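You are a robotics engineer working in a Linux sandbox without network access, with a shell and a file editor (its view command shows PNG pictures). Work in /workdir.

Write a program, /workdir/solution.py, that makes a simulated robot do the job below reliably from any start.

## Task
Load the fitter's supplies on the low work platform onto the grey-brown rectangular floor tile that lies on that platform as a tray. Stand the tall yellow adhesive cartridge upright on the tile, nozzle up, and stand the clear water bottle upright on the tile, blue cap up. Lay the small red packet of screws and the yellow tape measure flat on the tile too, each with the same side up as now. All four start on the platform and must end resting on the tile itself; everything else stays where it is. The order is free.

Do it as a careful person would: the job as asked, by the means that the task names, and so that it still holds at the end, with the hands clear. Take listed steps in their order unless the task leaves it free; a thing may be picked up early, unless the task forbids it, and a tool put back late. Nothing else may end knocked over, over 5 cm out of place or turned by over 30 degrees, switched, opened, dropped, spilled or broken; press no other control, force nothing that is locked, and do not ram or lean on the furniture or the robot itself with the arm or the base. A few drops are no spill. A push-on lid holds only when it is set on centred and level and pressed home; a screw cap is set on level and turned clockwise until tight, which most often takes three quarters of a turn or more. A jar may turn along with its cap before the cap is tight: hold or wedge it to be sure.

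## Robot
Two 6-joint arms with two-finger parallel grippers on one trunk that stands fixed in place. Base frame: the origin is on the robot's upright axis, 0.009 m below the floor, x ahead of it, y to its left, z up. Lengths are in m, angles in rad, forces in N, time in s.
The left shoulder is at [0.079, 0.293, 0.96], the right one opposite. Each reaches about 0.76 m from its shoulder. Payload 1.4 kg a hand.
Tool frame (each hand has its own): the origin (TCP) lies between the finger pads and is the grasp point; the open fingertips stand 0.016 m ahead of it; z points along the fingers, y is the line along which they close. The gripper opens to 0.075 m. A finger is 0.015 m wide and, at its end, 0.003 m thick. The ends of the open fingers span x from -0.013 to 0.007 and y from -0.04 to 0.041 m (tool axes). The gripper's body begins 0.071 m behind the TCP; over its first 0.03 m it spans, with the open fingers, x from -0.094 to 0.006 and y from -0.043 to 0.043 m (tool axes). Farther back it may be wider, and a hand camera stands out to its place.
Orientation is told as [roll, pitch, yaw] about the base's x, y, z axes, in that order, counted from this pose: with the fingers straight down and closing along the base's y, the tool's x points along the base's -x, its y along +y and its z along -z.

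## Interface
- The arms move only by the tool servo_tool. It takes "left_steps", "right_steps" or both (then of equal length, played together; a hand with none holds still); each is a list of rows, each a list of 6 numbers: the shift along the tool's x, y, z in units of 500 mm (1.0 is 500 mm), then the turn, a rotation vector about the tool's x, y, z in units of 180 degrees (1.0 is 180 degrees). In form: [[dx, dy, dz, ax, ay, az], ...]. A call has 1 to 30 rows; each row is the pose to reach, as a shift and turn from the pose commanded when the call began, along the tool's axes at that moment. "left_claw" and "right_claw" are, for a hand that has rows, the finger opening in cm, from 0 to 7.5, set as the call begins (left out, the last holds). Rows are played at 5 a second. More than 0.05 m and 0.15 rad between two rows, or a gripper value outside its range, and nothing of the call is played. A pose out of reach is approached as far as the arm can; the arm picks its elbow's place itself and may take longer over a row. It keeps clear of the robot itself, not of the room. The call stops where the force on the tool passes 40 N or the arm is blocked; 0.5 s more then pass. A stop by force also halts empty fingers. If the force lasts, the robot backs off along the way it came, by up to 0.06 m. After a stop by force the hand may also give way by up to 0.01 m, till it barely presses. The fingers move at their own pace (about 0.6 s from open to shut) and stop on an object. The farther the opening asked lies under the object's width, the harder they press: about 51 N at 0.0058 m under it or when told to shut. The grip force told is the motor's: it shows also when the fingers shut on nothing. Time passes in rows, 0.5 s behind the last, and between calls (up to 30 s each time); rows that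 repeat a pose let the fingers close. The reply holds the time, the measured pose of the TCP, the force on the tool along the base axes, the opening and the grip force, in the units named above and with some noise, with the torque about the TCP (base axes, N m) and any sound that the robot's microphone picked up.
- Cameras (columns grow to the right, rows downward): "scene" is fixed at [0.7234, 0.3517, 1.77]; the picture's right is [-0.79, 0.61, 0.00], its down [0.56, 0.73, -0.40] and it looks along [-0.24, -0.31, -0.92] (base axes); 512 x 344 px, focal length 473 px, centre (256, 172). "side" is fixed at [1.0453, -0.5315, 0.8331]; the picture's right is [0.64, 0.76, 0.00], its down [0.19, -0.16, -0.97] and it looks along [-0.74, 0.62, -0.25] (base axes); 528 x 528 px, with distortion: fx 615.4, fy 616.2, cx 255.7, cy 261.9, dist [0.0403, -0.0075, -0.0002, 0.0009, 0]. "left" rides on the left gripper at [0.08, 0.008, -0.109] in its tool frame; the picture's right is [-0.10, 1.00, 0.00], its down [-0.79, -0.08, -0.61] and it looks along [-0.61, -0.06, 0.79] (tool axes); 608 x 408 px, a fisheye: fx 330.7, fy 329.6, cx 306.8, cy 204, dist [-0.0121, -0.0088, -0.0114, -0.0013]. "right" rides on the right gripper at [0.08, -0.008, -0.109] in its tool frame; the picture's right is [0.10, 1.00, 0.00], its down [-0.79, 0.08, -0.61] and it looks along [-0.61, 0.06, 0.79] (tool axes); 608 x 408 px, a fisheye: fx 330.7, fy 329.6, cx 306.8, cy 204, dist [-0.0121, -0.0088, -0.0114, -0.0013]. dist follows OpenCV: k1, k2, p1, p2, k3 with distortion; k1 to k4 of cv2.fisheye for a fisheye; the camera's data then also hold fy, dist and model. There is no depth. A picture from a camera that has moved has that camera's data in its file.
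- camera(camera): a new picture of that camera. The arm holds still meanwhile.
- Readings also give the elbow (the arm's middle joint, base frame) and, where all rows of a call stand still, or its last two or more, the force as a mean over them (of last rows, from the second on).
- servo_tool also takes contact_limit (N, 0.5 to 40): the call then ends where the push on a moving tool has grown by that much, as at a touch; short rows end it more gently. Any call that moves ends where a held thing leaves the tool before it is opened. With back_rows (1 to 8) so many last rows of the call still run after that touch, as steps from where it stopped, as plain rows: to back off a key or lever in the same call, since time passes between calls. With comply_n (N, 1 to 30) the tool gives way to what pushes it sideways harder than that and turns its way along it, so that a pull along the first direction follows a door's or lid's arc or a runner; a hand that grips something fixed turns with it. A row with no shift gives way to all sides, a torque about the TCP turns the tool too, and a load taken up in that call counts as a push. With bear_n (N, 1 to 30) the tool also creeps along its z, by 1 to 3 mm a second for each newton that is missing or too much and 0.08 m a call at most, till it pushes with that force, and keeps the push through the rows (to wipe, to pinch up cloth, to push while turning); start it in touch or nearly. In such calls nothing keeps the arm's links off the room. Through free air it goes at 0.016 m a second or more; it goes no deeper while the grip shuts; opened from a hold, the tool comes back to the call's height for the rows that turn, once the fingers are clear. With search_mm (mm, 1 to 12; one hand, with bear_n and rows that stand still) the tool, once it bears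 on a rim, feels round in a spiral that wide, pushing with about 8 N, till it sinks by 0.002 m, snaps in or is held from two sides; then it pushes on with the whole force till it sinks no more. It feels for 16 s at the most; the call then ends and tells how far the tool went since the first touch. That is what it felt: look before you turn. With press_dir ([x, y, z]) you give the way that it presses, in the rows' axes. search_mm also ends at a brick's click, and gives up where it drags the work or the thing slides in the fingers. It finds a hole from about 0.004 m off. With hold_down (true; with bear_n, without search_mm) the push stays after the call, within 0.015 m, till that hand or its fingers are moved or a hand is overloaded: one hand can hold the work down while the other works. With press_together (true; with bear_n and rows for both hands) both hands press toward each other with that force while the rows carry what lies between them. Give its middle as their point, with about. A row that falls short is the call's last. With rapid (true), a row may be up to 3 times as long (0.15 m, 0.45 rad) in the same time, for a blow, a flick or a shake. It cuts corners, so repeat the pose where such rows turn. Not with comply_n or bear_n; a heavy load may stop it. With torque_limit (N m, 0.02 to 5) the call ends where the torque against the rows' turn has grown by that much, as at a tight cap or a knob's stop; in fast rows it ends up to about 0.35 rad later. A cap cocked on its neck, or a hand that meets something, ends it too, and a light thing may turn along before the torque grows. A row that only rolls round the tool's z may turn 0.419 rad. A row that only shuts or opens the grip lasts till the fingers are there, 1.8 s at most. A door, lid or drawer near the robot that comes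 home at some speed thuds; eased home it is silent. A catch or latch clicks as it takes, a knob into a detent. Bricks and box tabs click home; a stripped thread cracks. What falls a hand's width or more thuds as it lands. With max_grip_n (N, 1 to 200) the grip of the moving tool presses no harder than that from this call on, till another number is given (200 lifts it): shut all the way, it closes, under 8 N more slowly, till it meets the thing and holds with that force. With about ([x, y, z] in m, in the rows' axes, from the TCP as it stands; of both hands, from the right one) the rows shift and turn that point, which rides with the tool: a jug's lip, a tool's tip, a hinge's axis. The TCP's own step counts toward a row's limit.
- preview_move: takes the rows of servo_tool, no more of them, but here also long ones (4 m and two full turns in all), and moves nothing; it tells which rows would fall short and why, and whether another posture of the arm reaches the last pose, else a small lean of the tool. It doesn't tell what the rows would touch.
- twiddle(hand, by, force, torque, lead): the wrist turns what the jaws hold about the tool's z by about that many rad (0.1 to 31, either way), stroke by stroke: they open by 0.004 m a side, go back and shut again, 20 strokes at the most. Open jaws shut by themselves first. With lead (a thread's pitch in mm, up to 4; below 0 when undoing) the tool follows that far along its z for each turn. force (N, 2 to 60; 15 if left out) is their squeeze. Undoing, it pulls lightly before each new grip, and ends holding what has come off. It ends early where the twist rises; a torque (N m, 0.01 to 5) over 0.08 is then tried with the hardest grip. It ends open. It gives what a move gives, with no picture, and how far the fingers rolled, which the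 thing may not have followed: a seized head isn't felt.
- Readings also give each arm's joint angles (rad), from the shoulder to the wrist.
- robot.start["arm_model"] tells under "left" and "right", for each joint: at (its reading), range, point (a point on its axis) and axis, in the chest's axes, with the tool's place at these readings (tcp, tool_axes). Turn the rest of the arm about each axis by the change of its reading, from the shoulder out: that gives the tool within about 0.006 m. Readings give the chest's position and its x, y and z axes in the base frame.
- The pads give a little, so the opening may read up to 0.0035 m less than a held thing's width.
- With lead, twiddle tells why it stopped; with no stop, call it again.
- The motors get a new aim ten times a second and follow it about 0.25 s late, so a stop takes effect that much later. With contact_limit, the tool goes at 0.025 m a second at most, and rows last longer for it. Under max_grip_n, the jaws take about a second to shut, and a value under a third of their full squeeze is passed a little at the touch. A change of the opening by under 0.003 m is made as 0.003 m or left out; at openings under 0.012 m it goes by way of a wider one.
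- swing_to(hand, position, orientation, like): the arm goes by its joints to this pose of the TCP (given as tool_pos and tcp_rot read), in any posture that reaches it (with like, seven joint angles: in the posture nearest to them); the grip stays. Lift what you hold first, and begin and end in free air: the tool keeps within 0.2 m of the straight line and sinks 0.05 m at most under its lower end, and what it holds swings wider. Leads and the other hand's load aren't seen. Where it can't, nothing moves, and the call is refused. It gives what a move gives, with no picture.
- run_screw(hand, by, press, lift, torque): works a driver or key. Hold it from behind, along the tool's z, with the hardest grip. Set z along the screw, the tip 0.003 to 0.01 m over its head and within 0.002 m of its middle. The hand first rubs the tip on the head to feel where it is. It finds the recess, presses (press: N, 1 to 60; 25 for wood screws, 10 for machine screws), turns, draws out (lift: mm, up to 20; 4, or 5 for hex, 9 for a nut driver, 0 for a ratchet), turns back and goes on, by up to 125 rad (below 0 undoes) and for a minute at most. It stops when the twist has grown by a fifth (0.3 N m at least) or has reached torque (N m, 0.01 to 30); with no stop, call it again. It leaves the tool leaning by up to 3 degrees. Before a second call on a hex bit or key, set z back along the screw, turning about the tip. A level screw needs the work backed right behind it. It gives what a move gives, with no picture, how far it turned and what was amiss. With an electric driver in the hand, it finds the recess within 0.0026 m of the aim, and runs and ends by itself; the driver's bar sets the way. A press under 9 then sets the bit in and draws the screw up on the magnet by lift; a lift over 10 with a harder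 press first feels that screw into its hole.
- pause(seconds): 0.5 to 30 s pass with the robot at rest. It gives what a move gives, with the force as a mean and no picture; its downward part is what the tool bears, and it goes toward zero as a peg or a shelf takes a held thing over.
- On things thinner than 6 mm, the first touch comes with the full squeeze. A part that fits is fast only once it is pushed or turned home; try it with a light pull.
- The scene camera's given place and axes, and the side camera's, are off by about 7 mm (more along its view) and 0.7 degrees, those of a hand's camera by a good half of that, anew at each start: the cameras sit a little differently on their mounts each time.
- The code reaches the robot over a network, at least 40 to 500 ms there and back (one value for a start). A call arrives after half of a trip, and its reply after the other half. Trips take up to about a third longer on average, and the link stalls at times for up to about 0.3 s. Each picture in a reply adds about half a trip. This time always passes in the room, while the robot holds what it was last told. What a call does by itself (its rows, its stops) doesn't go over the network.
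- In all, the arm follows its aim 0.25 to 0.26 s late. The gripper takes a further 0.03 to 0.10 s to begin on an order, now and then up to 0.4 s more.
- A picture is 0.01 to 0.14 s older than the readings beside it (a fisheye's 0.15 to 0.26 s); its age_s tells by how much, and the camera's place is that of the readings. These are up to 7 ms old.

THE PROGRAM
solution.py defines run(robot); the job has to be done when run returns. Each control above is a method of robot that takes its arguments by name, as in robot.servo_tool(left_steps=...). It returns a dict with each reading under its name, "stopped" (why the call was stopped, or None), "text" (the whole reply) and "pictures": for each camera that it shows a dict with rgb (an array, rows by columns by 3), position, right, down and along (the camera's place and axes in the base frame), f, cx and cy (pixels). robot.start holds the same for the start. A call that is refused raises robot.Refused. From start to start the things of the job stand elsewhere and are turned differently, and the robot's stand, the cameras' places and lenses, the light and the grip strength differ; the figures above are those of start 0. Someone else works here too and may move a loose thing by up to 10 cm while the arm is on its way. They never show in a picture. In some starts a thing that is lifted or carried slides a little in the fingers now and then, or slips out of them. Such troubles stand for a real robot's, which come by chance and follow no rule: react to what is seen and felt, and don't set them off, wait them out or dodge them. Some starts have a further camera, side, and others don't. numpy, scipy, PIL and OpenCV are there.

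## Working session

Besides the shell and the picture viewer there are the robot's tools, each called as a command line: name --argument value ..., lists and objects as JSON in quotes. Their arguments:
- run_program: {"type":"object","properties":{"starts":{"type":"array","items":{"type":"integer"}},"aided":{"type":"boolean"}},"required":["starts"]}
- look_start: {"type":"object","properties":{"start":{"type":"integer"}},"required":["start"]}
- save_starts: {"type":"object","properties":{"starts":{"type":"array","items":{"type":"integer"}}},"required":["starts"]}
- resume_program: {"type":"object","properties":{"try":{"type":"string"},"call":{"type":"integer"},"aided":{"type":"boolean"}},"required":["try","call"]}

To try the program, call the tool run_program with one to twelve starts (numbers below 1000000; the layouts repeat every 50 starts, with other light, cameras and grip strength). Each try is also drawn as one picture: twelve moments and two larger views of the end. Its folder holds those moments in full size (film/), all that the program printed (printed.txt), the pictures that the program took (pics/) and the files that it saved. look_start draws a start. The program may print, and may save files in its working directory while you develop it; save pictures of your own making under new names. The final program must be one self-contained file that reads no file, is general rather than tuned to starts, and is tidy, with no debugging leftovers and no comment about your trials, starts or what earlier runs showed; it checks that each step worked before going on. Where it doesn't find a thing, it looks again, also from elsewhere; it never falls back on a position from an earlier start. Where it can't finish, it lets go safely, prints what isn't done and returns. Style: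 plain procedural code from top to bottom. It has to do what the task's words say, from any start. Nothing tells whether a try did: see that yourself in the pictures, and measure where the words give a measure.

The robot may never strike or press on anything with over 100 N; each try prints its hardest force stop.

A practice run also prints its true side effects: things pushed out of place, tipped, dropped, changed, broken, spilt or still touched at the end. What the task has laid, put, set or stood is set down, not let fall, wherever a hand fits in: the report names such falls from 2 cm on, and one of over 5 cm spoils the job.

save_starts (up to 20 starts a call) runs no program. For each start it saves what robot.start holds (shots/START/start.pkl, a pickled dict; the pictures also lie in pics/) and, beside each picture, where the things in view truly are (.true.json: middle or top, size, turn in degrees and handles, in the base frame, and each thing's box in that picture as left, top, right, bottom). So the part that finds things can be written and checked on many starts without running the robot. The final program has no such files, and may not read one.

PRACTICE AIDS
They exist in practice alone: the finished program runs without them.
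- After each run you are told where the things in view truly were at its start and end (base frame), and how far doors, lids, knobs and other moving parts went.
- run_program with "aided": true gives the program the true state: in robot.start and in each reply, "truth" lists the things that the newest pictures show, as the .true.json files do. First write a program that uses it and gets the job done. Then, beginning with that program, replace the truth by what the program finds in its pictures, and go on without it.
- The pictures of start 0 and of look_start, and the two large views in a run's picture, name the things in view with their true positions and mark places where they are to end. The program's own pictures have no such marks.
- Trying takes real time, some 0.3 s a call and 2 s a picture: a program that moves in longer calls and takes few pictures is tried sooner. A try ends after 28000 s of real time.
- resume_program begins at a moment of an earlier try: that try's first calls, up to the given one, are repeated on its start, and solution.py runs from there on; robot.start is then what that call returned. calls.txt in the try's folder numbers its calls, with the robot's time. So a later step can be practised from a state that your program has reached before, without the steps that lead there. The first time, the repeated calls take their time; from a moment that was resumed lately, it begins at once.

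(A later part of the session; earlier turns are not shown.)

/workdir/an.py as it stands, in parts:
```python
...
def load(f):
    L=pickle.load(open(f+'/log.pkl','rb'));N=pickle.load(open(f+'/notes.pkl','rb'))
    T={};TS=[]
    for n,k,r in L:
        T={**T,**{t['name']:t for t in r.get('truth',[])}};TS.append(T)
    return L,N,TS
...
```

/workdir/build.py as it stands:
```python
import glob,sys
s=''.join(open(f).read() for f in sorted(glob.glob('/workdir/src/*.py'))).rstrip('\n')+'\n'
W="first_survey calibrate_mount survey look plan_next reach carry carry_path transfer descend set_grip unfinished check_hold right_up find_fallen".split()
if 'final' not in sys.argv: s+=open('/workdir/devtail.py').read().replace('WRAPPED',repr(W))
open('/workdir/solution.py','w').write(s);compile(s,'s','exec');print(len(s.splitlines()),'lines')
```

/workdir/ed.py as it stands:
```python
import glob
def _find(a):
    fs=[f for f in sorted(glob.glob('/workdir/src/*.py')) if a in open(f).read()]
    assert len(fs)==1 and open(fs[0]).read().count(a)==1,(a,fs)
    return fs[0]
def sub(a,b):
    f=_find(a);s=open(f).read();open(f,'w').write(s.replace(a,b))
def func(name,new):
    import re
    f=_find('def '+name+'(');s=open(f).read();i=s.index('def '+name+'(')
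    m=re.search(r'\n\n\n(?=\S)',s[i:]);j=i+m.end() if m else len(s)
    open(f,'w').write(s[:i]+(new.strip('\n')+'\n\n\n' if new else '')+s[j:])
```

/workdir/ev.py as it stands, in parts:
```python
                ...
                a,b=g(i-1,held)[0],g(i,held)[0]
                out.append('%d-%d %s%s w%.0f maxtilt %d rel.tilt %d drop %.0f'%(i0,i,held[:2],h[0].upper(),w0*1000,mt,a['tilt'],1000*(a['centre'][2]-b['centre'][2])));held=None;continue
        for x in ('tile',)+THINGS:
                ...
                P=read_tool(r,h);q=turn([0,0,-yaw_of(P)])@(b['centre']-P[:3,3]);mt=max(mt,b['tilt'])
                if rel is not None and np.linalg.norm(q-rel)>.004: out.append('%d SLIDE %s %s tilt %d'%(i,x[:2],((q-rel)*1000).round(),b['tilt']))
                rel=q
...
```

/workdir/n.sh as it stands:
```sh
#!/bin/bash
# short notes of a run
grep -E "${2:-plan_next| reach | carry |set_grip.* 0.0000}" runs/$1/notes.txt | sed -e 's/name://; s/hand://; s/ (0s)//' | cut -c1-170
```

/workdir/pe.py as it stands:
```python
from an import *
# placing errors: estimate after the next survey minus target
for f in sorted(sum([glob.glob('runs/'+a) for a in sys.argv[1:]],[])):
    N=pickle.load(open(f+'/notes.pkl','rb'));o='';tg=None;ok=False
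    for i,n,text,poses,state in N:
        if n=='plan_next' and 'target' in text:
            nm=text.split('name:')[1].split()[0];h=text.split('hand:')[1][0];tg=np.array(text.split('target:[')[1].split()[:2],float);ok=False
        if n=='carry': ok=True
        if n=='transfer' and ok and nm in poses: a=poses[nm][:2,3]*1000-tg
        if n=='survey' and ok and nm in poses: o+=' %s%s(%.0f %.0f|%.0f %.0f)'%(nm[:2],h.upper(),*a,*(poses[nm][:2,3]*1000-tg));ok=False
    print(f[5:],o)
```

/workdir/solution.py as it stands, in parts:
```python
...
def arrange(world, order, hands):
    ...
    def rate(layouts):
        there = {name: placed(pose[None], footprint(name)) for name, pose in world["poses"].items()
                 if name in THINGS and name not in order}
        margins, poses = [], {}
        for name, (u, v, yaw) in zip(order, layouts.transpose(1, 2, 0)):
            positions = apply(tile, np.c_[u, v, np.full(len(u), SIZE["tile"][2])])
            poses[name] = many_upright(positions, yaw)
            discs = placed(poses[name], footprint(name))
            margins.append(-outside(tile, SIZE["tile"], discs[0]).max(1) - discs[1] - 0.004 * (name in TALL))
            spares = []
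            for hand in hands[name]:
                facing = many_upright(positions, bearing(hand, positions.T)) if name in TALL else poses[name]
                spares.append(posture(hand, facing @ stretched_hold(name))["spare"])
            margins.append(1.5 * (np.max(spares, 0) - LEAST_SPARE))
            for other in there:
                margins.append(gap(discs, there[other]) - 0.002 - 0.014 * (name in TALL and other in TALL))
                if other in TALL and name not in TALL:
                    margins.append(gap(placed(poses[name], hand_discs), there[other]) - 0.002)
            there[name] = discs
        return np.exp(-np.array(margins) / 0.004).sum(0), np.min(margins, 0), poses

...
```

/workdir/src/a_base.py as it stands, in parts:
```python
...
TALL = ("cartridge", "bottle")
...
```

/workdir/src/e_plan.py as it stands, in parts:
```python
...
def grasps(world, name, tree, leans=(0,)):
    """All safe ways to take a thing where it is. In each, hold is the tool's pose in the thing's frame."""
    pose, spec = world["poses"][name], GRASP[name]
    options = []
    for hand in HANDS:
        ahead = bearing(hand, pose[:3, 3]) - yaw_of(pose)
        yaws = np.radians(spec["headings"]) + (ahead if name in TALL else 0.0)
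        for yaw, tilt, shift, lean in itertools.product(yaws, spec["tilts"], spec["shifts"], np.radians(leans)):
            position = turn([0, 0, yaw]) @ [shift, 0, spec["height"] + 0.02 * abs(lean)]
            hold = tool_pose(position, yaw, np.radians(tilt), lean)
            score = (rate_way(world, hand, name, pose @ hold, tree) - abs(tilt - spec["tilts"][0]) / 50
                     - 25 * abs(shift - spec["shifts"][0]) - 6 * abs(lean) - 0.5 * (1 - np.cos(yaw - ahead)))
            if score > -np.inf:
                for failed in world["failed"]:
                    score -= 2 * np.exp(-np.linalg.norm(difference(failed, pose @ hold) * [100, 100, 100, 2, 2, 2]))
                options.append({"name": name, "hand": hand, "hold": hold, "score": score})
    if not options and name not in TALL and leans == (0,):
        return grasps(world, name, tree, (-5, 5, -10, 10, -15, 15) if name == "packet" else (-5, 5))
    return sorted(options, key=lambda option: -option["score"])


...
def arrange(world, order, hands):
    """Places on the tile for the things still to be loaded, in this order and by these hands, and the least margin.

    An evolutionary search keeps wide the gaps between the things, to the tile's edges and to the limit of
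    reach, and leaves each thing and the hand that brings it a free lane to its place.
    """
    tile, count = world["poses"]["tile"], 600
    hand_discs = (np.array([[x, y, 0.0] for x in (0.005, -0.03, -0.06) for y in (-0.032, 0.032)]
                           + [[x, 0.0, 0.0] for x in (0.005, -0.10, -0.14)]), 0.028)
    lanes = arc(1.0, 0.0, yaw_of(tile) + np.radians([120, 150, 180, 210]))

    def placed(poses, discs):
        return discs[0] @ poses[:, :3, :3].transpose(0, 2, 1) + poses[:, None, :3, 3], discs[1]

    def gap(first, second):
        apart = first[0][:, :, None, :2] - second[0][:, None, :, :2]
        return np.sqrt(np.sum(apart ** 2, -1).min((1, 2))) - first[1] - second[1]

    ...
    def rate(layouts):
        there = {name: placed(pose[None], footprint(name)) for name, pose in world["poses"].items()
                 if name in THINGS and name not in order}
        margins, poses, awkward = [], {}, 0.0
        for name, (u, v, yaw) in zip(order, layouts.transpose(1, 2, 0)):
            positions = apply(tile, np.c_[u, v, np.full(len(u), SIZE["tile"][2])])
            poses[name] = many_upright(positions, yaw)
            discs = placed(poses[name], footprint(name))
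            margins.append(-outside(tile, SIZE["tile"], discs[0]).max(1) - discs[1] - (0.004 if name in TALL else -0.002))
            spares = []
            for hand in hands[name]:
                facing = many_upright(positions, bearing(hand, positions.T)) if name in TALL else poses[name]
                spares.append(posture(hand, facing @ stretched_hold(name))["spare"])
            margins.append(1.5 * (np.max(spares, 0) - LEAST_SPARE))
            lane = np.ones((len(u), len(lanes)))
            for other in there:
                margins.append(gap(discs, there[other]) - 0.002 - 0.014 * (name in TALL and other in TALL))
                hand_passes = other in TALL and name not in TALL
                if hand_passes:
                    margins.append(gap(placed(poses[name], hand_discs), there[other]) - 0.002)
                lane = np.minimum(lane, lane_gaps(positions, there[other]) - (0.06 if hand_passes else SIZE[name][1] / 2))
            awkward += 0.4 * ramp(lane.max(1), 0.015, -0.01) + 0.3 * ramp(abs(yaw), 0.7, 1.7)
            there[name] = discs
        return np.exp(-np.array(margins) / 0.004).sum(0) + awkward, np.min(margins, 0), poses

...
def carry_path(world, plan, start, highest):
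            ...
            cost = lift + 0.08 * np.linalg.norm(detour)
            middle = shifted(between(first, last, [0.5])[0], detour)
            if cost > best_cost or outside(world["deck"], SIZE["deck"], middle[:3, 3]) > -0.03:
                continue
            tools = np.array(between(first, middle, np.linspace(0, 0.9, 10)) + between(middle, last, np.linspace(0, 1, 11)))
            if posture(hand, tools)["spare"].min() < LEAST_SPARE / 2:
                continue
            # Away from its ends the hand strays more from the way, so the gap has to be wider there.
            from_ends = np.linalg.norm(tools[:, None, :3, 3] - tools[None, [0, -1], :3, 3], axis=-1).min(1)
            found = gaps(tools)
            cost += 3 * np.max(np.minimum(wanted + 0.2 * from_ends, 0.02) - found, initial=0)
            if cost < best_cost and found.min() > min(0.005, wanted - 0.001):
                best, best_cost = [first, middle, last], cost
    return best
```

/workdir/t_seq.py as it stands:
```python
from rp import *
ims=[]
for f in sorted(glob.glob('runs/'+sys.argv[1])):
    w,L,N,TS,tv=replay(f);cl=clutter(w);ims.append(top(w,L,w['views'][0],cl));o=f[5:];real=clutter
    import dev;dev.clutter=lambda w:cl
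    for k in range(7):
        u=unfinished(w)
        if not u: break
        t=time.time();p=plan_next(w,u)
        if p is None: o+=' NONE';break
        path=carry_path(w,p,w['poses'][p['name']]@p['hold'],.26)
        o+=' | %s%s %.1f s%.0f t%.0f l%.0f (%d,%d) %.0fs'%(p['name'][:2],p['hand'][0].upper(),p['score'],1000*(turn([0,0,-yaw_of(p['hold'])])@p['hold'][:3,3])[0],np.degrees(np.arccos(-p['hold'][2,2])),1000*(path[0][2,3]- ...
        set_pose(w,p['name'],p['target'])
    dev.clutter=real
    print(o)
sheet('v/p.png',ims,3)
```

View /workdir/v/p.png

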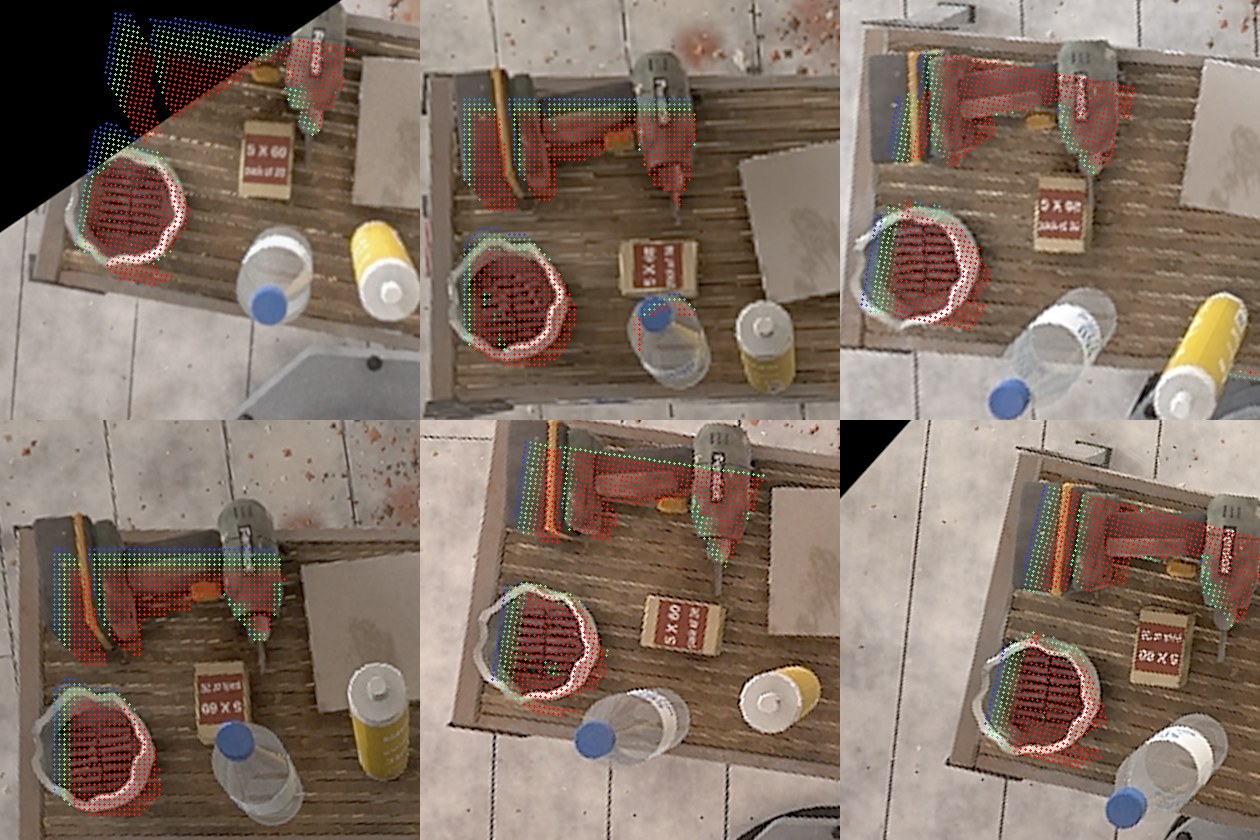

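```bash
cd /workdir && python - <<'EOF'
from ed import *
sub('np.linalg.norm(tools[:, None, :3, 3] - tools[None, [0, -1], :3, 3], axis=-1).min(1)','np.linalg.norm(tools[:, None, :3, 3] - [first[:3, 3], last[:3, 3]], axis=-1).min(1)')
EOF
python t_seq.py '005*' && python -c "
import cv2;i=cv2.imread('v/p.png');cv2.imwrite('v/p.png',cv2.resize(i,None,fx=.75,fy=.75,interpolation=cv2.INTER_AREA))"
```

```text
005_start1 | taR -0.7 s-7 t37 l28 (13,28) 3s | caR -0.1 s-2 t40 l28 (36,-40) 2s | boR -0.1 s-2 t35 l28 (-30,-85) 1s | paL -2.8 s-28 t42 l56 (-33,100) 1s
005_start2 | taR -0.5 s-7 t26 l28 (23,17) 3s | caR -0.1 s-2 t40 l28 (-39,-47) 2s | boR -0.1 s-2 t35 l75 (31,-86) 3s | paL -2.6 s-28 t20 l28 (-10,92) 1s
005_start3 | taR -1.0 s-7 t32 l28 (16,16) 3s | caR -0.1 s-2 t40 l28 (-37,-33) 2s | boR -0.2 s-2 t35 l28 (28,-83) 2s | paL -1.3 s-28 t37 l28 (-27,95) 1s
005_start4 | taR -0.4 s-7 t26 l28 (8,20) 3s | caR -0.1 s-2 t40 l28 (38,-46) 2s | boR -0.1 s-2 t35 l28 (-31,-86) 1s | paL -1.1 s-28 t20 l56 (-27,95) 1s
005_start5 | taR -0.5 s-7 t37 l28 (2,20) 3s | caR -0.1 s-2 t40 l28 (37,-44) 2s | boR -0.1 s-2 t35 l28 (-31,-86) 1s | paL -4.7 s-28 t26 l28 (-30,97) 1s
005_start6 | taR -2.1 s-7 t10 l28 (4,-19) 3s | caR -0.2 s-2 t40 l28 (38,47) 2s | boL -0.1 s-2 t35 l28 (-31,86) 1s | paR -2.8 s-28 t42 l56 (-26,-92) 2s
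```

View /workdir/v/p.png

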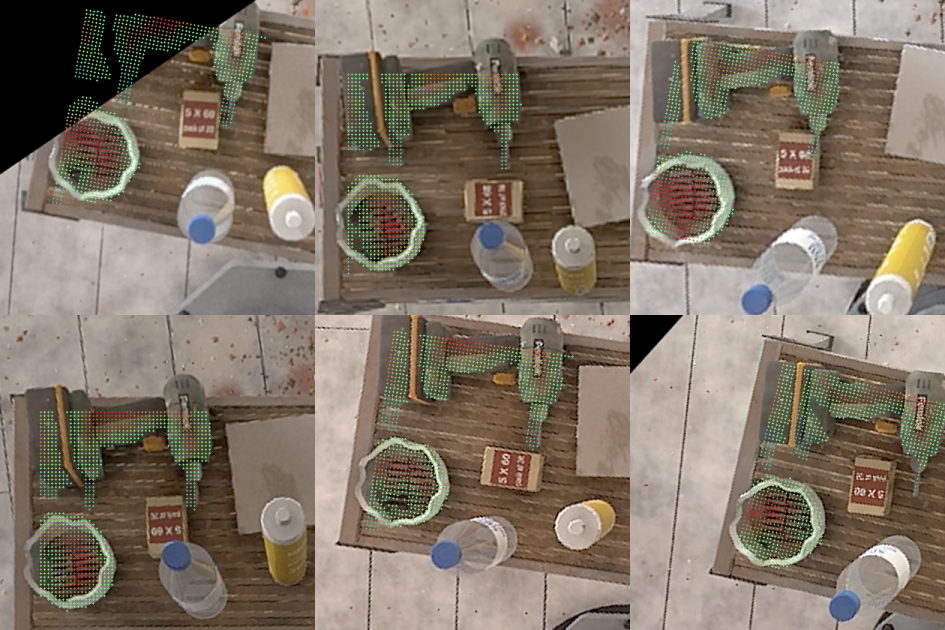

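```bash
cd /workdir && python - <<'EOF'
from ed import *
sub('''                     - 25 * abs(shift - spec["shifts"][0]) - 6''','''                     - ((shift - spec["shifts"][0]) / 0.015) ** 2 - 6''')
sub('np.radians([120, 150, 180, 210])','np.radians([120, 140, 160, 180])')
sub('''                hand_passes = other in TALL and name not in TALL
                if hand_passes:
''','''                if other in TALL and name not in TALL:
''')
sub('(0.06 if hand_passes else','(0.055 if other in TALL else')
EOF
python build.py
```

```text
1398 lines
```

run_program --starts '[7,8,9,10,12,13,17,19]' --aided true

```text
start 7: the program ran to its end; ended at 905 s after 448 calls; force stops 0; side effects: none; picture: runs/006_start7/film.png
truly, at the start (base frame, m): grab adhesive cartridge middle [0.365, 0.041, 0.621], turned -69.0 degrees; old floor tile middle [0.542, -0.099, 0.51], turned -93.0 degrees; water bottle middle [0.392, 0.142, 0.616], turned -44.0 degrees; long screws packet middle [0.493, 0.15, 0.519], turned -105.0 degrees; tape measure middle [0.365, -0.059, 0.524], turned -51.0 degrees; open bag of wall plugs middle [0.471, 0.262, 0.527], turned -5.0 degrees; wall plug middle [0.438, 0.247, 0.511], turned -91.0 degrees; wall plug middle [0.447, 0.246, 0.511], turned -94.0 degrees; wall plug middle [0.456, 0.246, 0.511], turned -96.0 degrees; wall plug middle [0.465, 0.245, 0.511], turned -94.0 degrees; wall plug middle [0.44, 0.281, 0.511], turned -96.0 degrees; wall plug middle [0.475, 0.245, 0.511], turned -91.0 degrees; wall plug middle [0.449, 0.28, 0.511], turned -96.0 degrees; wall plug middle [0.458, 0.28, 0.511], turned -92.0 degrees; wall plug middle [0.484, 0.244, 0.511], turned -91.0 degrees; tape hook middle [0.352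, -0.089, 0.524], slid to -0.0 (shut 0.0, open 0.055)
truly, at the end (base frame, m): grab adhesive cartridge middle [0.589, -0.055, 0.629], turned -35.0 degrees; old floor tile middle [0.543, -0.099, 0.51], turned -93.0 degrees; water bottle middle [0.501, -0.186, 0.624], turned -77.0 degrees; long screws packet middle [0.522, 0.006, 0.527], turned -97.0 degrees; tape measure middle [0.543, -0.108, 0.532], turned -129.0 degrees; wall plug middle [0.44, 0.281, 0.511], turned -96.0 degrees
truly, parts that move: tape hook slides from 0 (shut) to 55 (open) mm: -0 at the start, -0 to -0 on the way, -0 at the end; hop-up right leg lock slides from 0 (shut) to 7 (open) mm: -0 at the start, -0 to -0 on the way, -0 at the end; impact driver chuck turns from 0 (shut) to 360 (open) degrees: -0 at the start, -0 to -0 on the way, -0 at the end; impact driver direction switch turns from 0 (shut) to 50 (open) degrees: 0 at the start, 0 to 0 on the way, 0 at the end; impact driver trigger slides from 0 (shut) to 7 (open) mm: -0 at the start, -0 to -0 on the way, -0 at the end; hop-up right leg frame turns from 0 (shut) to 95 (open) degrees: -0 at the start, -0 to -0 on the way, -0 at the end
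All four things are on the tile.

start 8: the program ran to its end; ended at 1552 s after 801 calls; force stops 0; side effects: none; picture: runs/006_start8/film.png
truly, at the start (base frame, m): grab adhesive cartridge middle [0.351, -0.041, 0.615], turned 68.0 degrees; old floor tile middle [0.551, -0.116, 0.504], turned -100.0 degrees; water bottle middle [0.397, 0.105, 0.61], turned -60.0 degrees; long screws packet middle [0.499, 0.11, 0.513], turned -158.0 degrees; tape measure middle [0.384, -0.202, 0.518], turned -82.0 degrees; tape hook middle [0.357, -0.221, 0.518], slid to -0.0 (shut 0.0, open 0.055); impact driver chuck middle [0.557, 0.068, 0.528], turned to -0.0 degrees (shut 0.0, open 360.0); wall plug middle [0.438, 0.236, 0.505], turned -91.0 degrees; wall plug middle [0.447, 0.235, 0.505], turned -94.0 degrees; open bag of wall plugs middle [0.471, 0.251, 0.521], turned -5.0 degrees; wall plug middle [0.456, 0.234, 0.505], turned -96.0 degrees; wall plug middle [0.465, 0.234, 0.505], turned -94.0 degrees; wall plug middle [0.474, 0.233, 0.505], turned -91.0 degrees; hop-up platform middle [0.499, 0.002, 0.439], turned -100.0 degrees; wall plug middle [0.484, 0.233, 0.505], turned -91.0 degrees; impact driver trigger middle [0.607, 0.112, 0.53], slid to -0.0 (shut 0.0, open 0.007)
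truly, at the end (base frame, m): grab adhesive cartridge middle [0.502, -0.194, 0.623], turned 25.0 degrees; old floor tile middle [0.552, -0.116, 0.504], turned -100.0 degrees; water bottle middle [0.57, -0.122, 0.618], turned -92.0 degrees; long screws packet middle [0.509, 0.114, 0.513], turned -134.0 degrees; tape measure middle [0.572, -0.206, 0.526], turned 171.0 degrees
truly, parts that move: tape hook slides from 0 (shut) to 55 (open) mm: -0 at the start, -0 to -0 on the way, -0 at the end; impact driver chuck turns from 0 (shut) to 360 (open) degrees: -0 at the start, -0 to 65.7 on the way, 65.7 at the end; impact driver trigger slides from 0 (shut) to 7 (open) mm: -0 at the start, -0 to -0 on the way, -0 at the end; hop-up right leg lock slides from 0 (shut) to 7 (open) mm: -0 at the start, -0 to -0 on the way, -0 at the end; impact driver direction switch turns from 0 (shut) to 50 (open) degrees: 0 at the start, 0 to 0 on the way, 0 at the end; hop-up right leg frame turns from 0 (shut) to 95 (open) degrees: -0 at the start, -0 to -0 on the way, -0 at the end
Not on the tile: tape, packet.

start 9: the program ran to its end; ended at 816 s after 510 calls; force stops 0; side effects: none; picture: runs/006_start9/film.png
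truly, at the start (base frame, m): grab adhesive cartridge middle [0.424, 0.02, 0.61], turned -42.0 degrees; old floor tile middle [0.56, -0.09, 0.499], turned -85.0 degrees; water bottle middle [0.385, 0.096, 0.605], turned -88.0 degrees; long screws packet middle [0.496, 0.119, 0.508], turned 90.0 degrees; tape measure middle [0.359, -0.175, 0.513], turned 91.0 degrees; tape hook middle [0.388, -0.159, 0.513], slid to -0.0 (shut 0.0, open 0.055); hop-up right leg lock middle [0.492, -0.32, 0.447], slid to -0.0 (shut 0.0, open 0.007); impact driver chuck middle [0.549, 0.088, 0.523], turned to -0.0 degrees (shut 0.0, open 360.0); open bag of wall plugs middle [0.437, 0.257, 0.516], turned 3.0 degrees; wall plug middle [0.407, 0.237, 0.5], turned -82.0 degrees; wall plug middle [0.416, 0.238, 0.5], turned -86.0 degrees; wall plug middle [0.425, 0.239, 0.5], turned -88.0 degrees; wall plug middle [0.434, 0.24, 0.5], turned -86.0 degrees; wall plug middle [0.443, 0.24, 0.5], turned -82.0 degrees; wall plug middle [0.452, 0.241, 0.5], turned -83.0 degrees; wall plug middle [0.462, 0.242, 0.5], turned -86.0 degrees
truly, at the end (base frame, m): grab adhesive cartridge middle [0.537, -0.172, 0.618], turned -98.0 degrees; old floor tile middle [0.561, -0.09, 0.499], turned -85.0 degrees; water bottle middle [0.585, -0.083, 0.613], turned -113.0 degrees; long screws packet middle [0.527, 0.006, 0.516], turned 90.0 degrees; tape measure middle [0.603, -0.167, 0.521], turned 6.0 degrees
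truly, parts that move: tape hook slides from 0 (shut) to 55 (open) mm: -0 at the start, -0 to -0 on the way, -0 at the end; hop-up right leg lock slides from 0 (shut) to 7 (open) mm: -0 at the start, -0 to -0 on the way, -0 at the end; impact driver chuck turns from 0 (shut) to 360 (open) degrees: -0 at the start, -0 to -0 on the way, -0 at the end; impact driver trigger slides from 0 (shut) to 7 (open) mm: -0 at the start, -0 to -0 on the way, -0 at the end; impact driver direction switch turns from 0 (shut) to 50 (open) degrees: 0 at the start, 0 to 0 on the way, 0 at the end; hop-up right leg frame turns from 0 (shut) to 95 (open) degrees: 0 at the start, 0 to 0 on the way, -0 at the end
All four things are on the tile.

start 10: the program ran to its end; ended at 352 s after 198 calls; force stops 0; side effects: none; picture: runs/006_start10/film.png
truly, at the start (base frame, m): grab adhesive cartridge middle [0.425, 0.006, 0.616], turned -18.0 degrees; old floor tile middle [0.572, -0.111, 0.505], turned -94.0 degrees; water bottle middle [0.458, 0.131, 0.611], turned -20.0 degrees; long screws packet middle [0.552, 0.111, 0.514], turned -94.0 degrees; tape measure middle [0.439, -0.133, 0.519], turned 94.0 degrees; tape hook middle [0.467, -0.116, 0.519], slid to -0.0 (shut 0.0, open 0.055); wall plug middle [0.471, 0.237, 0.506], turned -91.0 degrees; wall plug middle [0.48, 0.236, 0.506], turned -95.0 degrees; open bag of wall plugs middle [0.504, 0.251, 0.522], turned -6.0 degrees; impact driver chuck middle [0.588, 0.067, 0.529], turned to -0.0 degrees (shut 0.0, open 360.0); wall plug middle [0.489, 0.235, 0.506], turned -97.0 degrees; wall plug middle [0.499, 0.235, 0.506], turned -95.0 degrees; wall plug middle [0.508, 0.234, 0.506], turned -92.0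 degrees; wall plug middle [0.517, 0.233, 0.506], turned -92.0 degrees; wall plug middle [0.474, 0.271, 0.506], turned -97.0 degrees; wall plug middle [0.526, 0.233, 0.506], turned -95.0 degrees
truly, at the end (base frame, m): grab adhesive cartridge middle [0.53, -0.194, 0.624], turned -49.0 degrees; old floor tile middle [0.572, -0.111, 0.505], turned -94.0 degrees; water bottle middle [0.596, -0.111, 0.619], turned -49.0 degrees; long screws packet middle [0.56, -0.022, 0.522], turned -109.0 degrees; tape measure middle [0.597, -0.2, 0.527], turned 89.0 degrees
truly, parts that move: tape hook slides from 0 (shut) to 55 (open) mm: -0 at the start, -0 to -0 on the way, -0 at the end; impact driver chuck turns from 0 (shut) to 360 (open) degrees: -0 at the start, -0 to -0 on the way, -0 at the end; hop-up right leg lock slides from 0 (shut) to 7 (open) mm: -0 at the start, -0 to -0 on the way, -0 at the end; impact driver direction switch turns from 0 (shut) to 50 (open) degrees: 0 at the start, 0 to 0 on the way, 0 at the end; impact driver trigger slides from 0 (shut) to 7 (open) mm: -0 at the start, -0 to -0 on the way, -0 at the end; hop-up right leg frame turns from 0 (shut) to 95 (open) degrees: -0 at the start, -0 to -0 on the way, -0 at the end
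All four things are on the tile.

start 12: the program ran to its end; ended at 541 s after 268 calls; force stops 0; side effects: none; picture: runs/006_start12/film.png
truly, at the start (base frame, m): grab adhesive cartridge middle [0.442, 0.114, 0.609], turned 50.0 degrees; old floor tile middle [0.626, -0.045, 0.498], turned 90.0 degrees; water bottle middle [0.446, 0.203, 0.604], turned -158.0 degrees; long screws packet middle [0.533, 0.203, 0.507], turned -155.0 degrees; tape measure middle [0.445, -0.132, 0.512], turned -22.0 degrees; tape hook middle [0.449, -0.165, 0.512], slid to -0.0 (shut 0.0, open 0.055); wall plug middle [0.447, 0.304, 0.499], turned -84.0 degrees; wall plug middle [0.456, 0.305, 0.499], turned -86.0 degrees; open bag of wall plugs middle [0.468, 0.323, 0.515], turned 5.0 degrees; wall plug middle [0.465, 0.306, 0.499], turned -84.0 degrees; impact driver chuck middle [0.584, 0.158, 0.522], turned to -0.0 degrees (shut 0.0, open 360.0); wall plug middle [0.475, 0.307, 0.499], turned -81.0 degrees; hop-up platform middle [0.539, 0.084, 0.433], turned -90.0 degrees; wall plug middle [0.484, 0.308, 0.499], turned -81.0 degrees; wall plug middle [0.434, 0.337, 0.499], turned -86.0 degrees; wall plug middle [0.443, 0.338, 0.499], turned -86.0 degrees
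truly, at the end (base frame, m): grab adhesive cartridge middle [0.675, -0.021, 0.617], turned -35.0 degrees; old floor tile middle [0.626, -0.045, 0.498], turned 90.0 degrees; water bottle middle [0.601, 0.034, 0.612], turned -170.0 degrees; long screws packet middle [0.618, -0.142, 0.515], turned -84.0 degrees; tape measure middle [0.595, -0.071, 0.52], turned 9.0 degrees; wall plug middle [0.434, 0.337, 0.499], turned -86.0 degrees; wall plug middle [0.443, 0.338, 0.499], turned -86.0 degrees; wall plug middle [0.452, 0.339, 0.499], turned -82.0 degrees; open bag of wall plugs middle [0.468, 0.323, 0.515], turned 5.0 degrees; wall plug middle [0.461, 0.34, 0.499], turned -80.0 degrees; wall plug middle [0.471, 0.341, 0.499], turned -83.0 degrees; wall plug middle [0.48, 0.342, 0.499], turned -86.0 degrees; wall plug middle [0.438, 0.303, 0.499], turned -81.0 degrees
truly, parts that move: tape hook slides from 0 (shut) to 55 (open) mm: -0 at the start, -0 to -0 on the way, -0 at the end; impact driver chuck turns from 0 (shut) to 360 (open) degrees: -0 at the start, -0 to -0 on the way, -0 at the end; hop-up right leg lock slides from 0 (shut) to 7 (open) mm: -0 at the start, -0 to -0 on the way, -0 at the end; impact driver direction switch turns from 0 (shut) to 50 (open) degrees: 0 at the start, 0 to 0 on the way, 0 at the end; impact driver trigger slides from 0 (shut) to 7 (open) mm: -0 at the start, -0 to -0 on the way, -0 at the end; hop-up right leg frame turns from 0 (shut) to 95 (open) degrees: 0 at the start, 0 to 0 on the way, -0 at the end
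All four things are on the tile.

start 13: the program ran to its end; ended at 493 s after 251 calls; force stops 0; side effects: none; picture: runs/006_start13/film.png
truly, at the start (base frame, m): grab adhesive cartridge middle [0.483, 0.034, 0.607], turned -165.0 degrees; old floor tile middle [0.605, -0.093, 0.496], turned -92.0 degrees; water bottle middle [0.455, 0.135, 0.602], turned -46.0 degrees; long screws packet middle [0.571, 0.142, 0.505], turned -159.0 degrees; tape measure middle [0.419, -0.065, 0.51], turned -163.0 degrees; open bag of wall plugs middle [0.525, 0.266, 0.513], turned -4.0 degrees; wall plug middle [0.493, 0.251, 0.497], turned -90.0 degrees; wall plug middle [0.502, 0.25, 0.497], turned -93.0 degrees; wall plug middle [0.511, 0.25, 0.497], turned -95.0 degrees; wall plug middle [0.52, 0.25, 0.497], turned -93.0 degrees; wall plug middle [0.529, 0.249, 0.497], turned -90.0 degrees; wall plug middle [0.494, 0.285, 0.497], turned -95.0 degrees; wall plug middle [0.503, 0.284, 0.497], turned -94.0 degrees; wall plug middle [0.539, 0.249, 0.497], turned -90.0 degrees; wall plug middle [0.512, 0.284, 0.497], turned -91.0 degrees; wall plug middle [0.548, 0.249, 0.497], turned -93.0 degrees
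truly, at the end (base frame, m): grab adhesive cartridge middle [0.646, -0.051, 0.615], turned -180.0 degrees; old floor tile middle [0.605, -0.093, 0.496], turned -92.0 degrees; water bottle middle [0.575, -0.008, 0.61], turned -54.0 degrees; long screws packet middle [0.61, -0.189, 0.513], turned -92.0 degrees; tape measure middle [0.577, -0.111, 0.518], turned -178.0 degrees
truly, parts that move: hop-up right leg lock slides from 0 (shut) to 7 (open) mm: -0 at the start, -0 to -0 on the way, -0 at the end; tape hook slides from 0 (shut) to 55 (open) mm: -0 at the start, -0 to -0 on the way, -0 at the end; impact driver chuck turns from 0 (shut) to 360 (open) degrees: -0 at the start, -0 to -0 on the way, -0 at the end; impact driver direction switch turns from 0 (shut) to 50 (open) degrees: 0 at the start, 0 to 0 on the way, 0 at the end; impact driver trigger slides from 0 (shut) to 7 (open) mm: -0 at the start, -0 to -0 on the way, -0 at the end; hop-up right leg frame turns from 0 (shut) to 95 (open) degrees: -0 at the start, -0 to -0 on the way, -0 at the end
All four things are on the tile.

start 17: the program ran to its end; ended at 507 s after 263 calls; force stops 0; side effects: none; picture: runs/006_start17/film.png
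truly, at the start (base frame, m): grab adhesive cartridge middle [0.474, 0.008, 0.622], turned 85.0 degrees; old floor tile middle [0.599, -0.149, 0.511], turned 93.0 degrees; water bottle middle [0.444, 0.099, 0.617], turned -146.0 degrees; long screws packet middle [0.554, 0.103, 0.52], turned 62.0 degrees; tape measure middle [0.4, -0.171, 0.525], turned -152.0 degrees; wall plug middle [0.496, 0.216, 0.512], turned -92.0 degrees; wall plug middle [0.505, 0.215, 0.512], turned -95.0 degrees; open bag of wall plugs middle [0.529, 0.23, 0.528], turned -7.0 degrees; wall plug middle [0.514, 0.214, 0.512], turned -98.0 degrees; wall plug middle [0.498, 0.249, 0.512], turned -97.0 degrees; wall plug middle [0.523, 0.213, 0.512], turned -96.0 degrees; wall plug middle [0.508, 0.249, 0.512], turned -97.0 degrees; tape hook middle [0.372, -0.153, 0.525], slid to -0.0 (shut 0.0, open 0.055); wall plug middle [0.532, 0.213, 0.512], turned -92.0 degrees; wall plug middle [0.517, 0.248, 0.512], turned -93.0 degrees; wall plug middle [0.542, 0.212, 0.512], turned -92.0 degrees
truly, at the end (base frame, m): grab adhesive cartridge middle [0.569, -0.229, 0.63], turned 40.0 degrees; old floor tile middle [0.599, -0.149, 0.511], turned 93.0 degrees; water bottle middle [0.626, -0.143, 0.625], turned -177.0 degrees; long screws packet middle [0.571, -0.056, 0.528], turned 95.0 degrees; tape measure middle [0.64, -0.232, 0.533], turned -88.0 degrees
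truly, parts that move: tape hook slides from 0 (shut) to 55 (open) mm: -0 at the start, -0 to -0 on the way, -0 at the end; hop-up right leg lock slides from 0 (shut) to 7 (open) mm: -0 at the start, -0 to -0 on the way, -0 at the end; impact driver chuck turns from 0 (shut) to 360 (open) degrees: -0 at the start, -0 to -0 on the way, -0 at the end; impact driver direction switch turns from 0 (shut) to 50 (open) degrees: 0 at the start, 0 to 0 on the way, 0 at the end; impact driver trigger slides from 0 (shut) to 7 (open) mm: -0 at the start, -0 to -0 on the way, -0 at the end; hop-up right leg frame turns from 0 (shut) to 95 (open) degrees: -0 at the start, -0 to -0 on the way, -0 at the end
All four things are on the tile.

start 19: the program ran to its end; ended at 522 s after 216 calls; force stops 0; side effects: none; picture: runs/006_start19/film.png
truly, at the start (base frame, m): grab adhesive cartridge middle [0.459, 0.022, 0.607], turned 17.0 degrees; old floor tile middle [0.593, -0.083, 0.496], turned -91.0 degrees; water bottle middle [0.453, 0.109, 0.602], turned -60.0 degrees; long screws packet middle [0.575, 0.161, 0.505], turned 176.0 degrees; tape measure middle [0.43, -0.131, 0.51], turned -139.0 degrees; wall plug middle [0.475, 0.258, 0.497], turned -88.0 degrees; open bag of wall plugs middle [0.507, 0.275, 0.513], turned -3.0 degrees; wall plug middle [0.484, 0.258, 0.497], turned -92.0 degrees; wall plug middle [0.493, 0.258, 0.497], turned -94.0 degrees; wall plug middle [0.502, 0.258, 0.497], turned -92.0 degrees; wall plug middle [0.475, 0.292, 0.497], turned -94.0 degrees; wall plug middle [0.484, 0.292, 0.497], turned -93.0 degrees; wall plug middle [0.511, 0.258, 0.497], turned -88.0 degrees; wall plug middle [0.494, 0.292, 0.497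], turned -90.0 degrees; wall plug middle [0.521, 0.258, 0.497], turned -89.0 degrees; wall plug middle [0.503, 0.292, 0.497], turned -88.0 degrees
truly, at the end (base frame, m): grab adhesive cartridge middle [0.459, 0.022, 0.607], turned 17.0 degrees; old floor tile middle [0.593, -0.083, 0.496], turned -91.0 degrees; water bottle middle [0.453, 0.109, 0.602], turned -60.0 degrees; long screws packet middle [0.575, 0.161, 0.505], turned 176.0 degrees; tape measure middle [0.43, -0.131, 0.51], turned -139.0 degrees
truly, parts that move: tape hook slides from 0 (shut) to 55 (open) mm: -0 at the start, -0 to -0 on the way, -0 at the end; hop-up right leg lock slides from 0 (shut) to 7 (open) mm: -0 at the start, -0 to -0 on the way, -0 at the end; impact driver chuck turns from 0 (shut) to 360 (open) degrees: -0 at the start, -0 to -0 on the way, -0 at the end; impact driver direction switch turns from 0 (shut) to 50 (open) degrees: 0 at the start, 0 to 0 on the way, 0 at the end; impact driver trigger slides from 0 (shut) to 7 (open) mm: -0 at the start, -0 to -0 on the way, -0 at the end
Not on the tile: tape, cartridge, bottle, packet.
```

```bash
cd /workdir; sed -i "s/>.004: out.append('%d SLIDE/>.007: out.append('%d SLIDE/; s/ w%.0f maxtilt %d rel.tilt %d drop %.0f'/ w%.0f t%d,%d d%.0f'/" ev.py; python ev.py '006*' | cut -c1-900; python pe.py '006*' | sed 's/([-0-9 ]*|/(/g' | cut -c1-150; ./n.sh 006_start19 "first_survey|plan_next|unfinished" | head -5; python an.py 006_start19 | head -3
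```

```text
006_start10 40-57 taR w70 t1,1 d1; 80-97 caR w48 t1,1 d0; 128 SLIDE bo [6. 5. 1.] tilt 2; 122-137 boR w31 t2,0 d0; 169-188 paL w49 t5,3 d2
006_start12 49-66 taR w69 t1,1 d1; 67 MOVED ta [-2. -4.  0.] tilt 0 tcp-dist 46; 113 SLIDE ca [ 9.  0. -3.] tilt 0; 108-125 caR w48 t1,1 d0; 152-167 boL w30 t1,0 d0; 199-220 paL w49 t1,0 d0; 221 MOVED pa [-6.  6.  0.] tilt 0 tcp-dist 40; 249 SLIDE pa [ 5. 11.  4.] tilt 1; 244-258 paR w49 t2,1 d0
006_start13 38-55 taR w68 t1,0 d0; 78-99 caR w47 t2,1 d0; 123-139 boL w30 t1,1 d0; 155 MOVED pa [-67. -16.   0.] tilt 0 tcp-dist 53; 181-201 paL w49 t1,0 d0; 202 MOVED pa [-8.  6.  0.] tilt 0 tcp-dist 42; 226-241 paR w49 t2,1 d0
006_start17 79-95 taR w70 t1,0 d0; 118-133 caR w47 t1,1 d0; 155-169 boR w33 t1,1 d0; 199 SLIDE pa [9. 0. 2.] tilt 0; 193-211 paL w48 t1,0 d0; 212 MOVED pa [-5.  5.  0.] tilt 0 tcp-dist 52; 236-253 paR w48 t1,0 d0
006_start19 
006_start7 91-124 taR w68 t2,0 d0; 125 MOVED ta [-5. -3.  0.] tilt 0 tcp-dist 45; 151-168 taR w68 t3,2 d1; 197-215 taR w68 t2,0 d0; 216 MOVED ta [-4.  1.  0.] tilt 0 tcp-dist 38; 245 STOP stopped in row 8 (right hand): the held thing left the tool; the comma; 245 SLIDE ca [-31.  29. -52.] tilt 0; 240-248 caR w47 t0,0 d0; 277-310 caL w47 t4,1 d0; 334-351 caL w47 t1,1 d0; 374-388 boR w30 t1,1 d0; 422-438 paL w49 t1,0 d0; 439 MOVED pa [-3.  6.  0.] tilt 0 tcp-dist 40
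006_start8 27 MOVED ta [14. 63.  0.] tilt 0 tcp-dist 49; 49-67 taR w68 t1,1 d0; 89-102 caR w48 t1,0 d0; 125-141 boR w29 t2,1 d1; 172 SLIDE pa [ 3.  4. -8.] tilt 0; 183 SLIDE pa [-1. -5.  7.] tilt 1; 165-192 paL w49 t2,0 d0; 193 MOVED pa [-4.  0.  0.] tilt 0 tcp-dist 41; 226 SLIDE pa [  4.   3. -11.] tilt 4; 235 SLIDE pa [-5. -4. 12.] tilt 2; 219-248 paL w49 t5,2 d2; 249 MOVED pa [-4.  0.  0.] tilt 0 tcp-dist 50; 276 STOP stopped in row 5 (left hand): the held thing left the tool; the comman; 276 SLIDE pa [ -9.   1. -28.] tilt 0; 273-279 paL w49 t0,0 d0; 309 SLIDE pa [ 4.  3. -9.] tilt 1; 320 SLIDE pa [-5. -4. 12.] tilt 1; 303-330 paL w49 t1,0 d0; 380 SLIDE pa [-2. -5.  9.] tilt 1; 357-390 paL w49 t1,0 d0; 427 SLIDE pa [  6.   3. -14.] tilt 1; 437 SLIDE pa [-10.   9.  -1.] tilt 2; 440 SLIDE pa [ 2. -4.  7.] tilt 1; 421-452 paL w49 t3,0 d0; 482 SLIDE pa [  5.   2. -12.] tilt 1; 496 SLIDE p
006_start9 75 STOP stopped in row 17 (right hand): the held thing left the tool; the comm; 75 SLIDE ta [-34.   9. -30.] tilt 0; 69-78 taR w68 t1,0 d0; 105-122 taR w68 t1,0 d0; 148 SLIDE ca [-10.   3. -39.] tilt 2; 145-171 caR w47 t5,4 d0; 172 MOVED ca [ 5.  5. -1.] tilt 2 tcp-dist 96; 194-225 caR w47 t2,1 d1; 263-282 caR w47 t1,1 d1; 312 SLIDE bo [ -1.   2. -12.] tilt 1; 306-334 boR w30 t4,3 d2; 363 STOP stopped in row 4 (right hand): the held thing left the tool; the comma; 363 SLIDE bo [-31.   0. -53.] tilt 0; 360-366 boR w29 t0,0 d0; 388-417 boR w30 t2,1 d1; 440-455 boR w29 t1,1 d1; 483-500 paL w48 t1,0 d0; 501 MOVED pa [-2.  5.  0.] tilt 0 tcp-dist 46
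006_start10  taR(3 -1) caR(3 5) boR(2 3) paL(7 -2)
006_start12  taR(-0 -2) caR(9 3) boL(1 -1) paL(-5 5) paR(-0 2)
006_start13  taR(2 -1) caR(1 2) boL(1 -2) paL(-4 5) paR(1 1)
006_start17  taR(5 3) caR(1 6) boR(2 7) paL(-0 5) paR(4 1)
006_start19 
006_start7  taR(-207 127) taR(10 0) taR(-3 1) caR(-196 90) caL(-190 90) caL(4 -7) boR(-5 -2) paL(5 5)
006_start8  taR(6 -2) caR(2 1) boR(-4 -0) paL(-44 129) paL(-38 130) paL(-46 138) paL(-46 140) paL(-45 139) paL(-65 144) paL(-65 144) paL(-67 143) paL(
006_start9  taR(-74 1) taR(6 4) caR(-110 193) caR(-108 193) caR(6 2) boR(-202 176) boR(-207 170) boR(-207 170) boR(2 3) paL(2 4)
1-20 first_survey 0 -> False (3s)
21-37 first_survey 1 -> True (13s)
38-37 unfinished  -> (tape cartridge bottle packet)
38-37 plan_next (tape cartridge bottle packet) -> {tape right hold:[-7 0 24 y-0 t42] score:-0.6382 target:[624 -167 499 y-2 t0]} (3s)
48-47 unfinished  -> (tape cartridge bottle packet)
20 0  ti(5 20 1 -0°) ta(-) ca(-) bo(-) pa(-) 
37 1  ti(2 2 -1 -0°) ta(1 3 -1 -0°) ca(2 4 -1) bo(2 4 -1) pa(2 3 -1 -1°) 
42 scene  ti(2 3 -1 -0°) ta(1 4 -1 0°) ca(-24 -130 -1) bo(2 4 -1) pa(2 3 -1 -1°) bo ca ta pa ti
```

```bash
cd /workdir && python - <<'EOF'
import pickle
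L=pickle.load(open('runs/006_start7/log.pkl','rb'));print(L[245][2]['stopped']);print([l for l in L[245][2]['text'].split('\n') if 'sound' in l or 'heard' in l])
EOF
c(){ python an.py "$@" | sed -e 's/stopped in row.*was held/STOP/; s/stopped in.* (\[/STOP ([/; s/  */ /g' | cut -c1-140; }
c 006_start7 243 249 cartridge; echo; c 006_start9 146 158 cartridge; echo; c 006_start9 309 313 bottle; c 006_start9 361 366 bottle; echo; c 006_start9 74 78 tape
```

```text
stopped in row 8 (right hand): the held thing left the tool; the commanded pose is now the measured one
[]
243 r 4 cmd [-0.2 -0.2 27.2] pos [363.1 41.8 709.7] F [2.0, 0.9, -6.3] w 47.3 ([0.363, 0.038, 0.645], 0)
244 camera right
245 r 23 cmd [198.5 -56.4 7.4] pos [431.4 46.7 737.5] F [0.5, 0.0, -0.5] w 0.0 STOP ([0.389, 0.04, 0.621], 0)
246 camera right
247 r 2 cmd [-0. -0. 0.] pos [431.4 46.7 737.5] F [0.3, -0.9, -0.4] w 0.0 ([0.389, 0.04, 0.621], 0)
248 r 7 cmd [0. 0. 0.] pos [431.4 46.8 737.5] F [-0.1, 0.3, 0.6] w 74.8 ([0.389, 0.04, 0.621], 0)
249 r 5 cmd [-25.9 -25.7 39. ] pos [406.8 21.2 772.3] F [3.4, 4.2, -3.8] w 74.8 ([0.389, 0.04, 0.621], 0)

146 r 5 cmd [16. 14.8 26.7] pos [422.5 20.9 672.1] F [-0.6, -1.0, -5.3] w 46.8 ([0.424, 0.02, 0.61], 0)
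147 camera right
148 r 4 cmd [-1.2 -0.7 27.1] pos [429.5 28.7 711.8] F [1.9, 0.0, -0.3] w 46.4 ([0.425, 0.019, 0.611], 2)
149 r 3 cmd [-11. -12. -21.4] pos [430.1 26.6 710.3] F [-1.8, -0.3, 4.6] w 46.4 ([0.425, 0.019, 0.611], 2)
150 r 3 cmd [ -6.5 -8.4 -12.7] pos [430.9 27.9 709.8] F [-2.9, -2.5, 6.3] w 46.4 ([0.425, 0.02, 0.611], 2)
151 r 3 cmd [ -7.1 -10.2 -12.2] pos [431.1 27.1 709.1] F [-2.1, -1.6, 9.9] w 46.4 ([0.425, 0.02, 0.611], 2)
152 r 3 cmd [ -7.6 -9. -11.5] pos [431.3 26.2 708.7] F [-2.1, -0.1, 12.4] w 46.4 ([0.426, 0.02, 0.611], 2)
153 r 3 cmd [ -7.1 -9. -11.1] pos [431.4 25.4 708. ] F [-3.6, -1.0, 12.9] w 46.4 ([0.426, 0.019, 0.611], 2)
154 r 3 cmd [ -6.4 -8.9 -10.4] pos [431.2 25. 707.4] F [-2.9, 0.8, 15.7] w 46.4 ([0.426, 0.02, 0.611], 2)
155 r 3 cmd [ 2.8 2. -6.8] pos [433.1 29.2 707.4] F [-1.8, 0.7, 17.6] w 46.4 ([0.427, 0.022, 0.611], 3)
156 r 3 cmd [-2.6 -4.6 -9.3] pos [434.4 30.5 706.9] F [-2.6, 1.0, 19.3] w 46.4 ([0.428, 0.023, 0.612], 4)
157 r 3 cmd [ -6.2 -7. -10.3] pos [433.8 30.5 705.8] F [-2.4, 0.5, 20.9] w 46.4 ([0.428, 0.024, 0.612], 4)
158 r 3 cmd [-3.3 -4.6 -7.4] pos [433.1 30.3 705.2] F [-1.7, 0.0, 22.8] w 46.4 ([0.428, 0.024, 0.612], 4)

309 r 5 cmd [ 2.6 3.1 30.9] pos [383.7 99.6 739.2] F [0.4, 1.0, -6.8] w 29.6 ([0.383, 0.096, 0.63], 1)
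310 camera right
311 r 14 cmd [ 40.4 -111.9 2.6] pos [444.9 8. 740.2] F [2.0, 3.2, -7.3] w 29.3 ([0.442, 0.007, 0.631], 0)
312 r 20 cmd [ 117.9 -131.5 -4.3] pos [589.7 -85. 748.2] F [-6.9, -1.5, -3.5] w 28.9 ([0.585, -0.084, 0.627], 1)
313 r 2 cmd [-3.3 -0.8 -7.8] pos [587.4 -86.1 740.1] F [-6.0, -3.3, -2.8] w 28.9 ([0.582, -0.088, 0.619], 1)
361 r 6 cmd [16.4 20.3 33.7] pos [382.6 94.6 715.9] F [0.4, -0.1, -6.5] w 29.3 ([0.382, 0.091, 0.605], 0)
362 camera right
363 r 4 cmd [ 0.6 1. 30.5] pos [397.3 112. 769.3] F [-0.4, -1.7, -0.1] w 0.0 STOP ([0.377, 0.085, 0.605], 0)
364 camera right
365 r 2 cmd [0. 0. 0.] pos [397.3 112. 769.4] F [0.3, 0.1, 0.4] w 0.0 ([0.377, 0.084, 0.605], 0)
366 r 7 cmd [0. 0. 0.] pos [397.3 112. 769.4] F [0.3, 0.0, 0.5] w 65.1 ([0.377, 0.084, 0.605], 0)

74 r 29 cmd [ 69.8 -52. -1.7] pos [ 441.4 -176.7 551.9] F [1.1, -1.1, 0.4] w 67.9 ([0.449, -0.172, 0.544], 1)
75 r 29 cmd [139.9 -62. -3.5] pos [ 549.2 -168.2 559.1] F [3.9, 0.8, -2.8] w 27.3 STOP ([0.523, -0.171, 0.521], 0)
76 camera right
77 r 2 cmd [0. 0. 0.] pos [ 549. -168.3 558.8] F [0.4, -1.1, 0.3] w 0.0 ([0.523, -0.171, 0.521], 0)
78 r 7 cmd [0. 0. 0.] pos [ 549. -168.4 558.7] F [-1.1, -0.8, -0.8] w 74.5 ([0.523, -0.171, 0.521], 0)
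```

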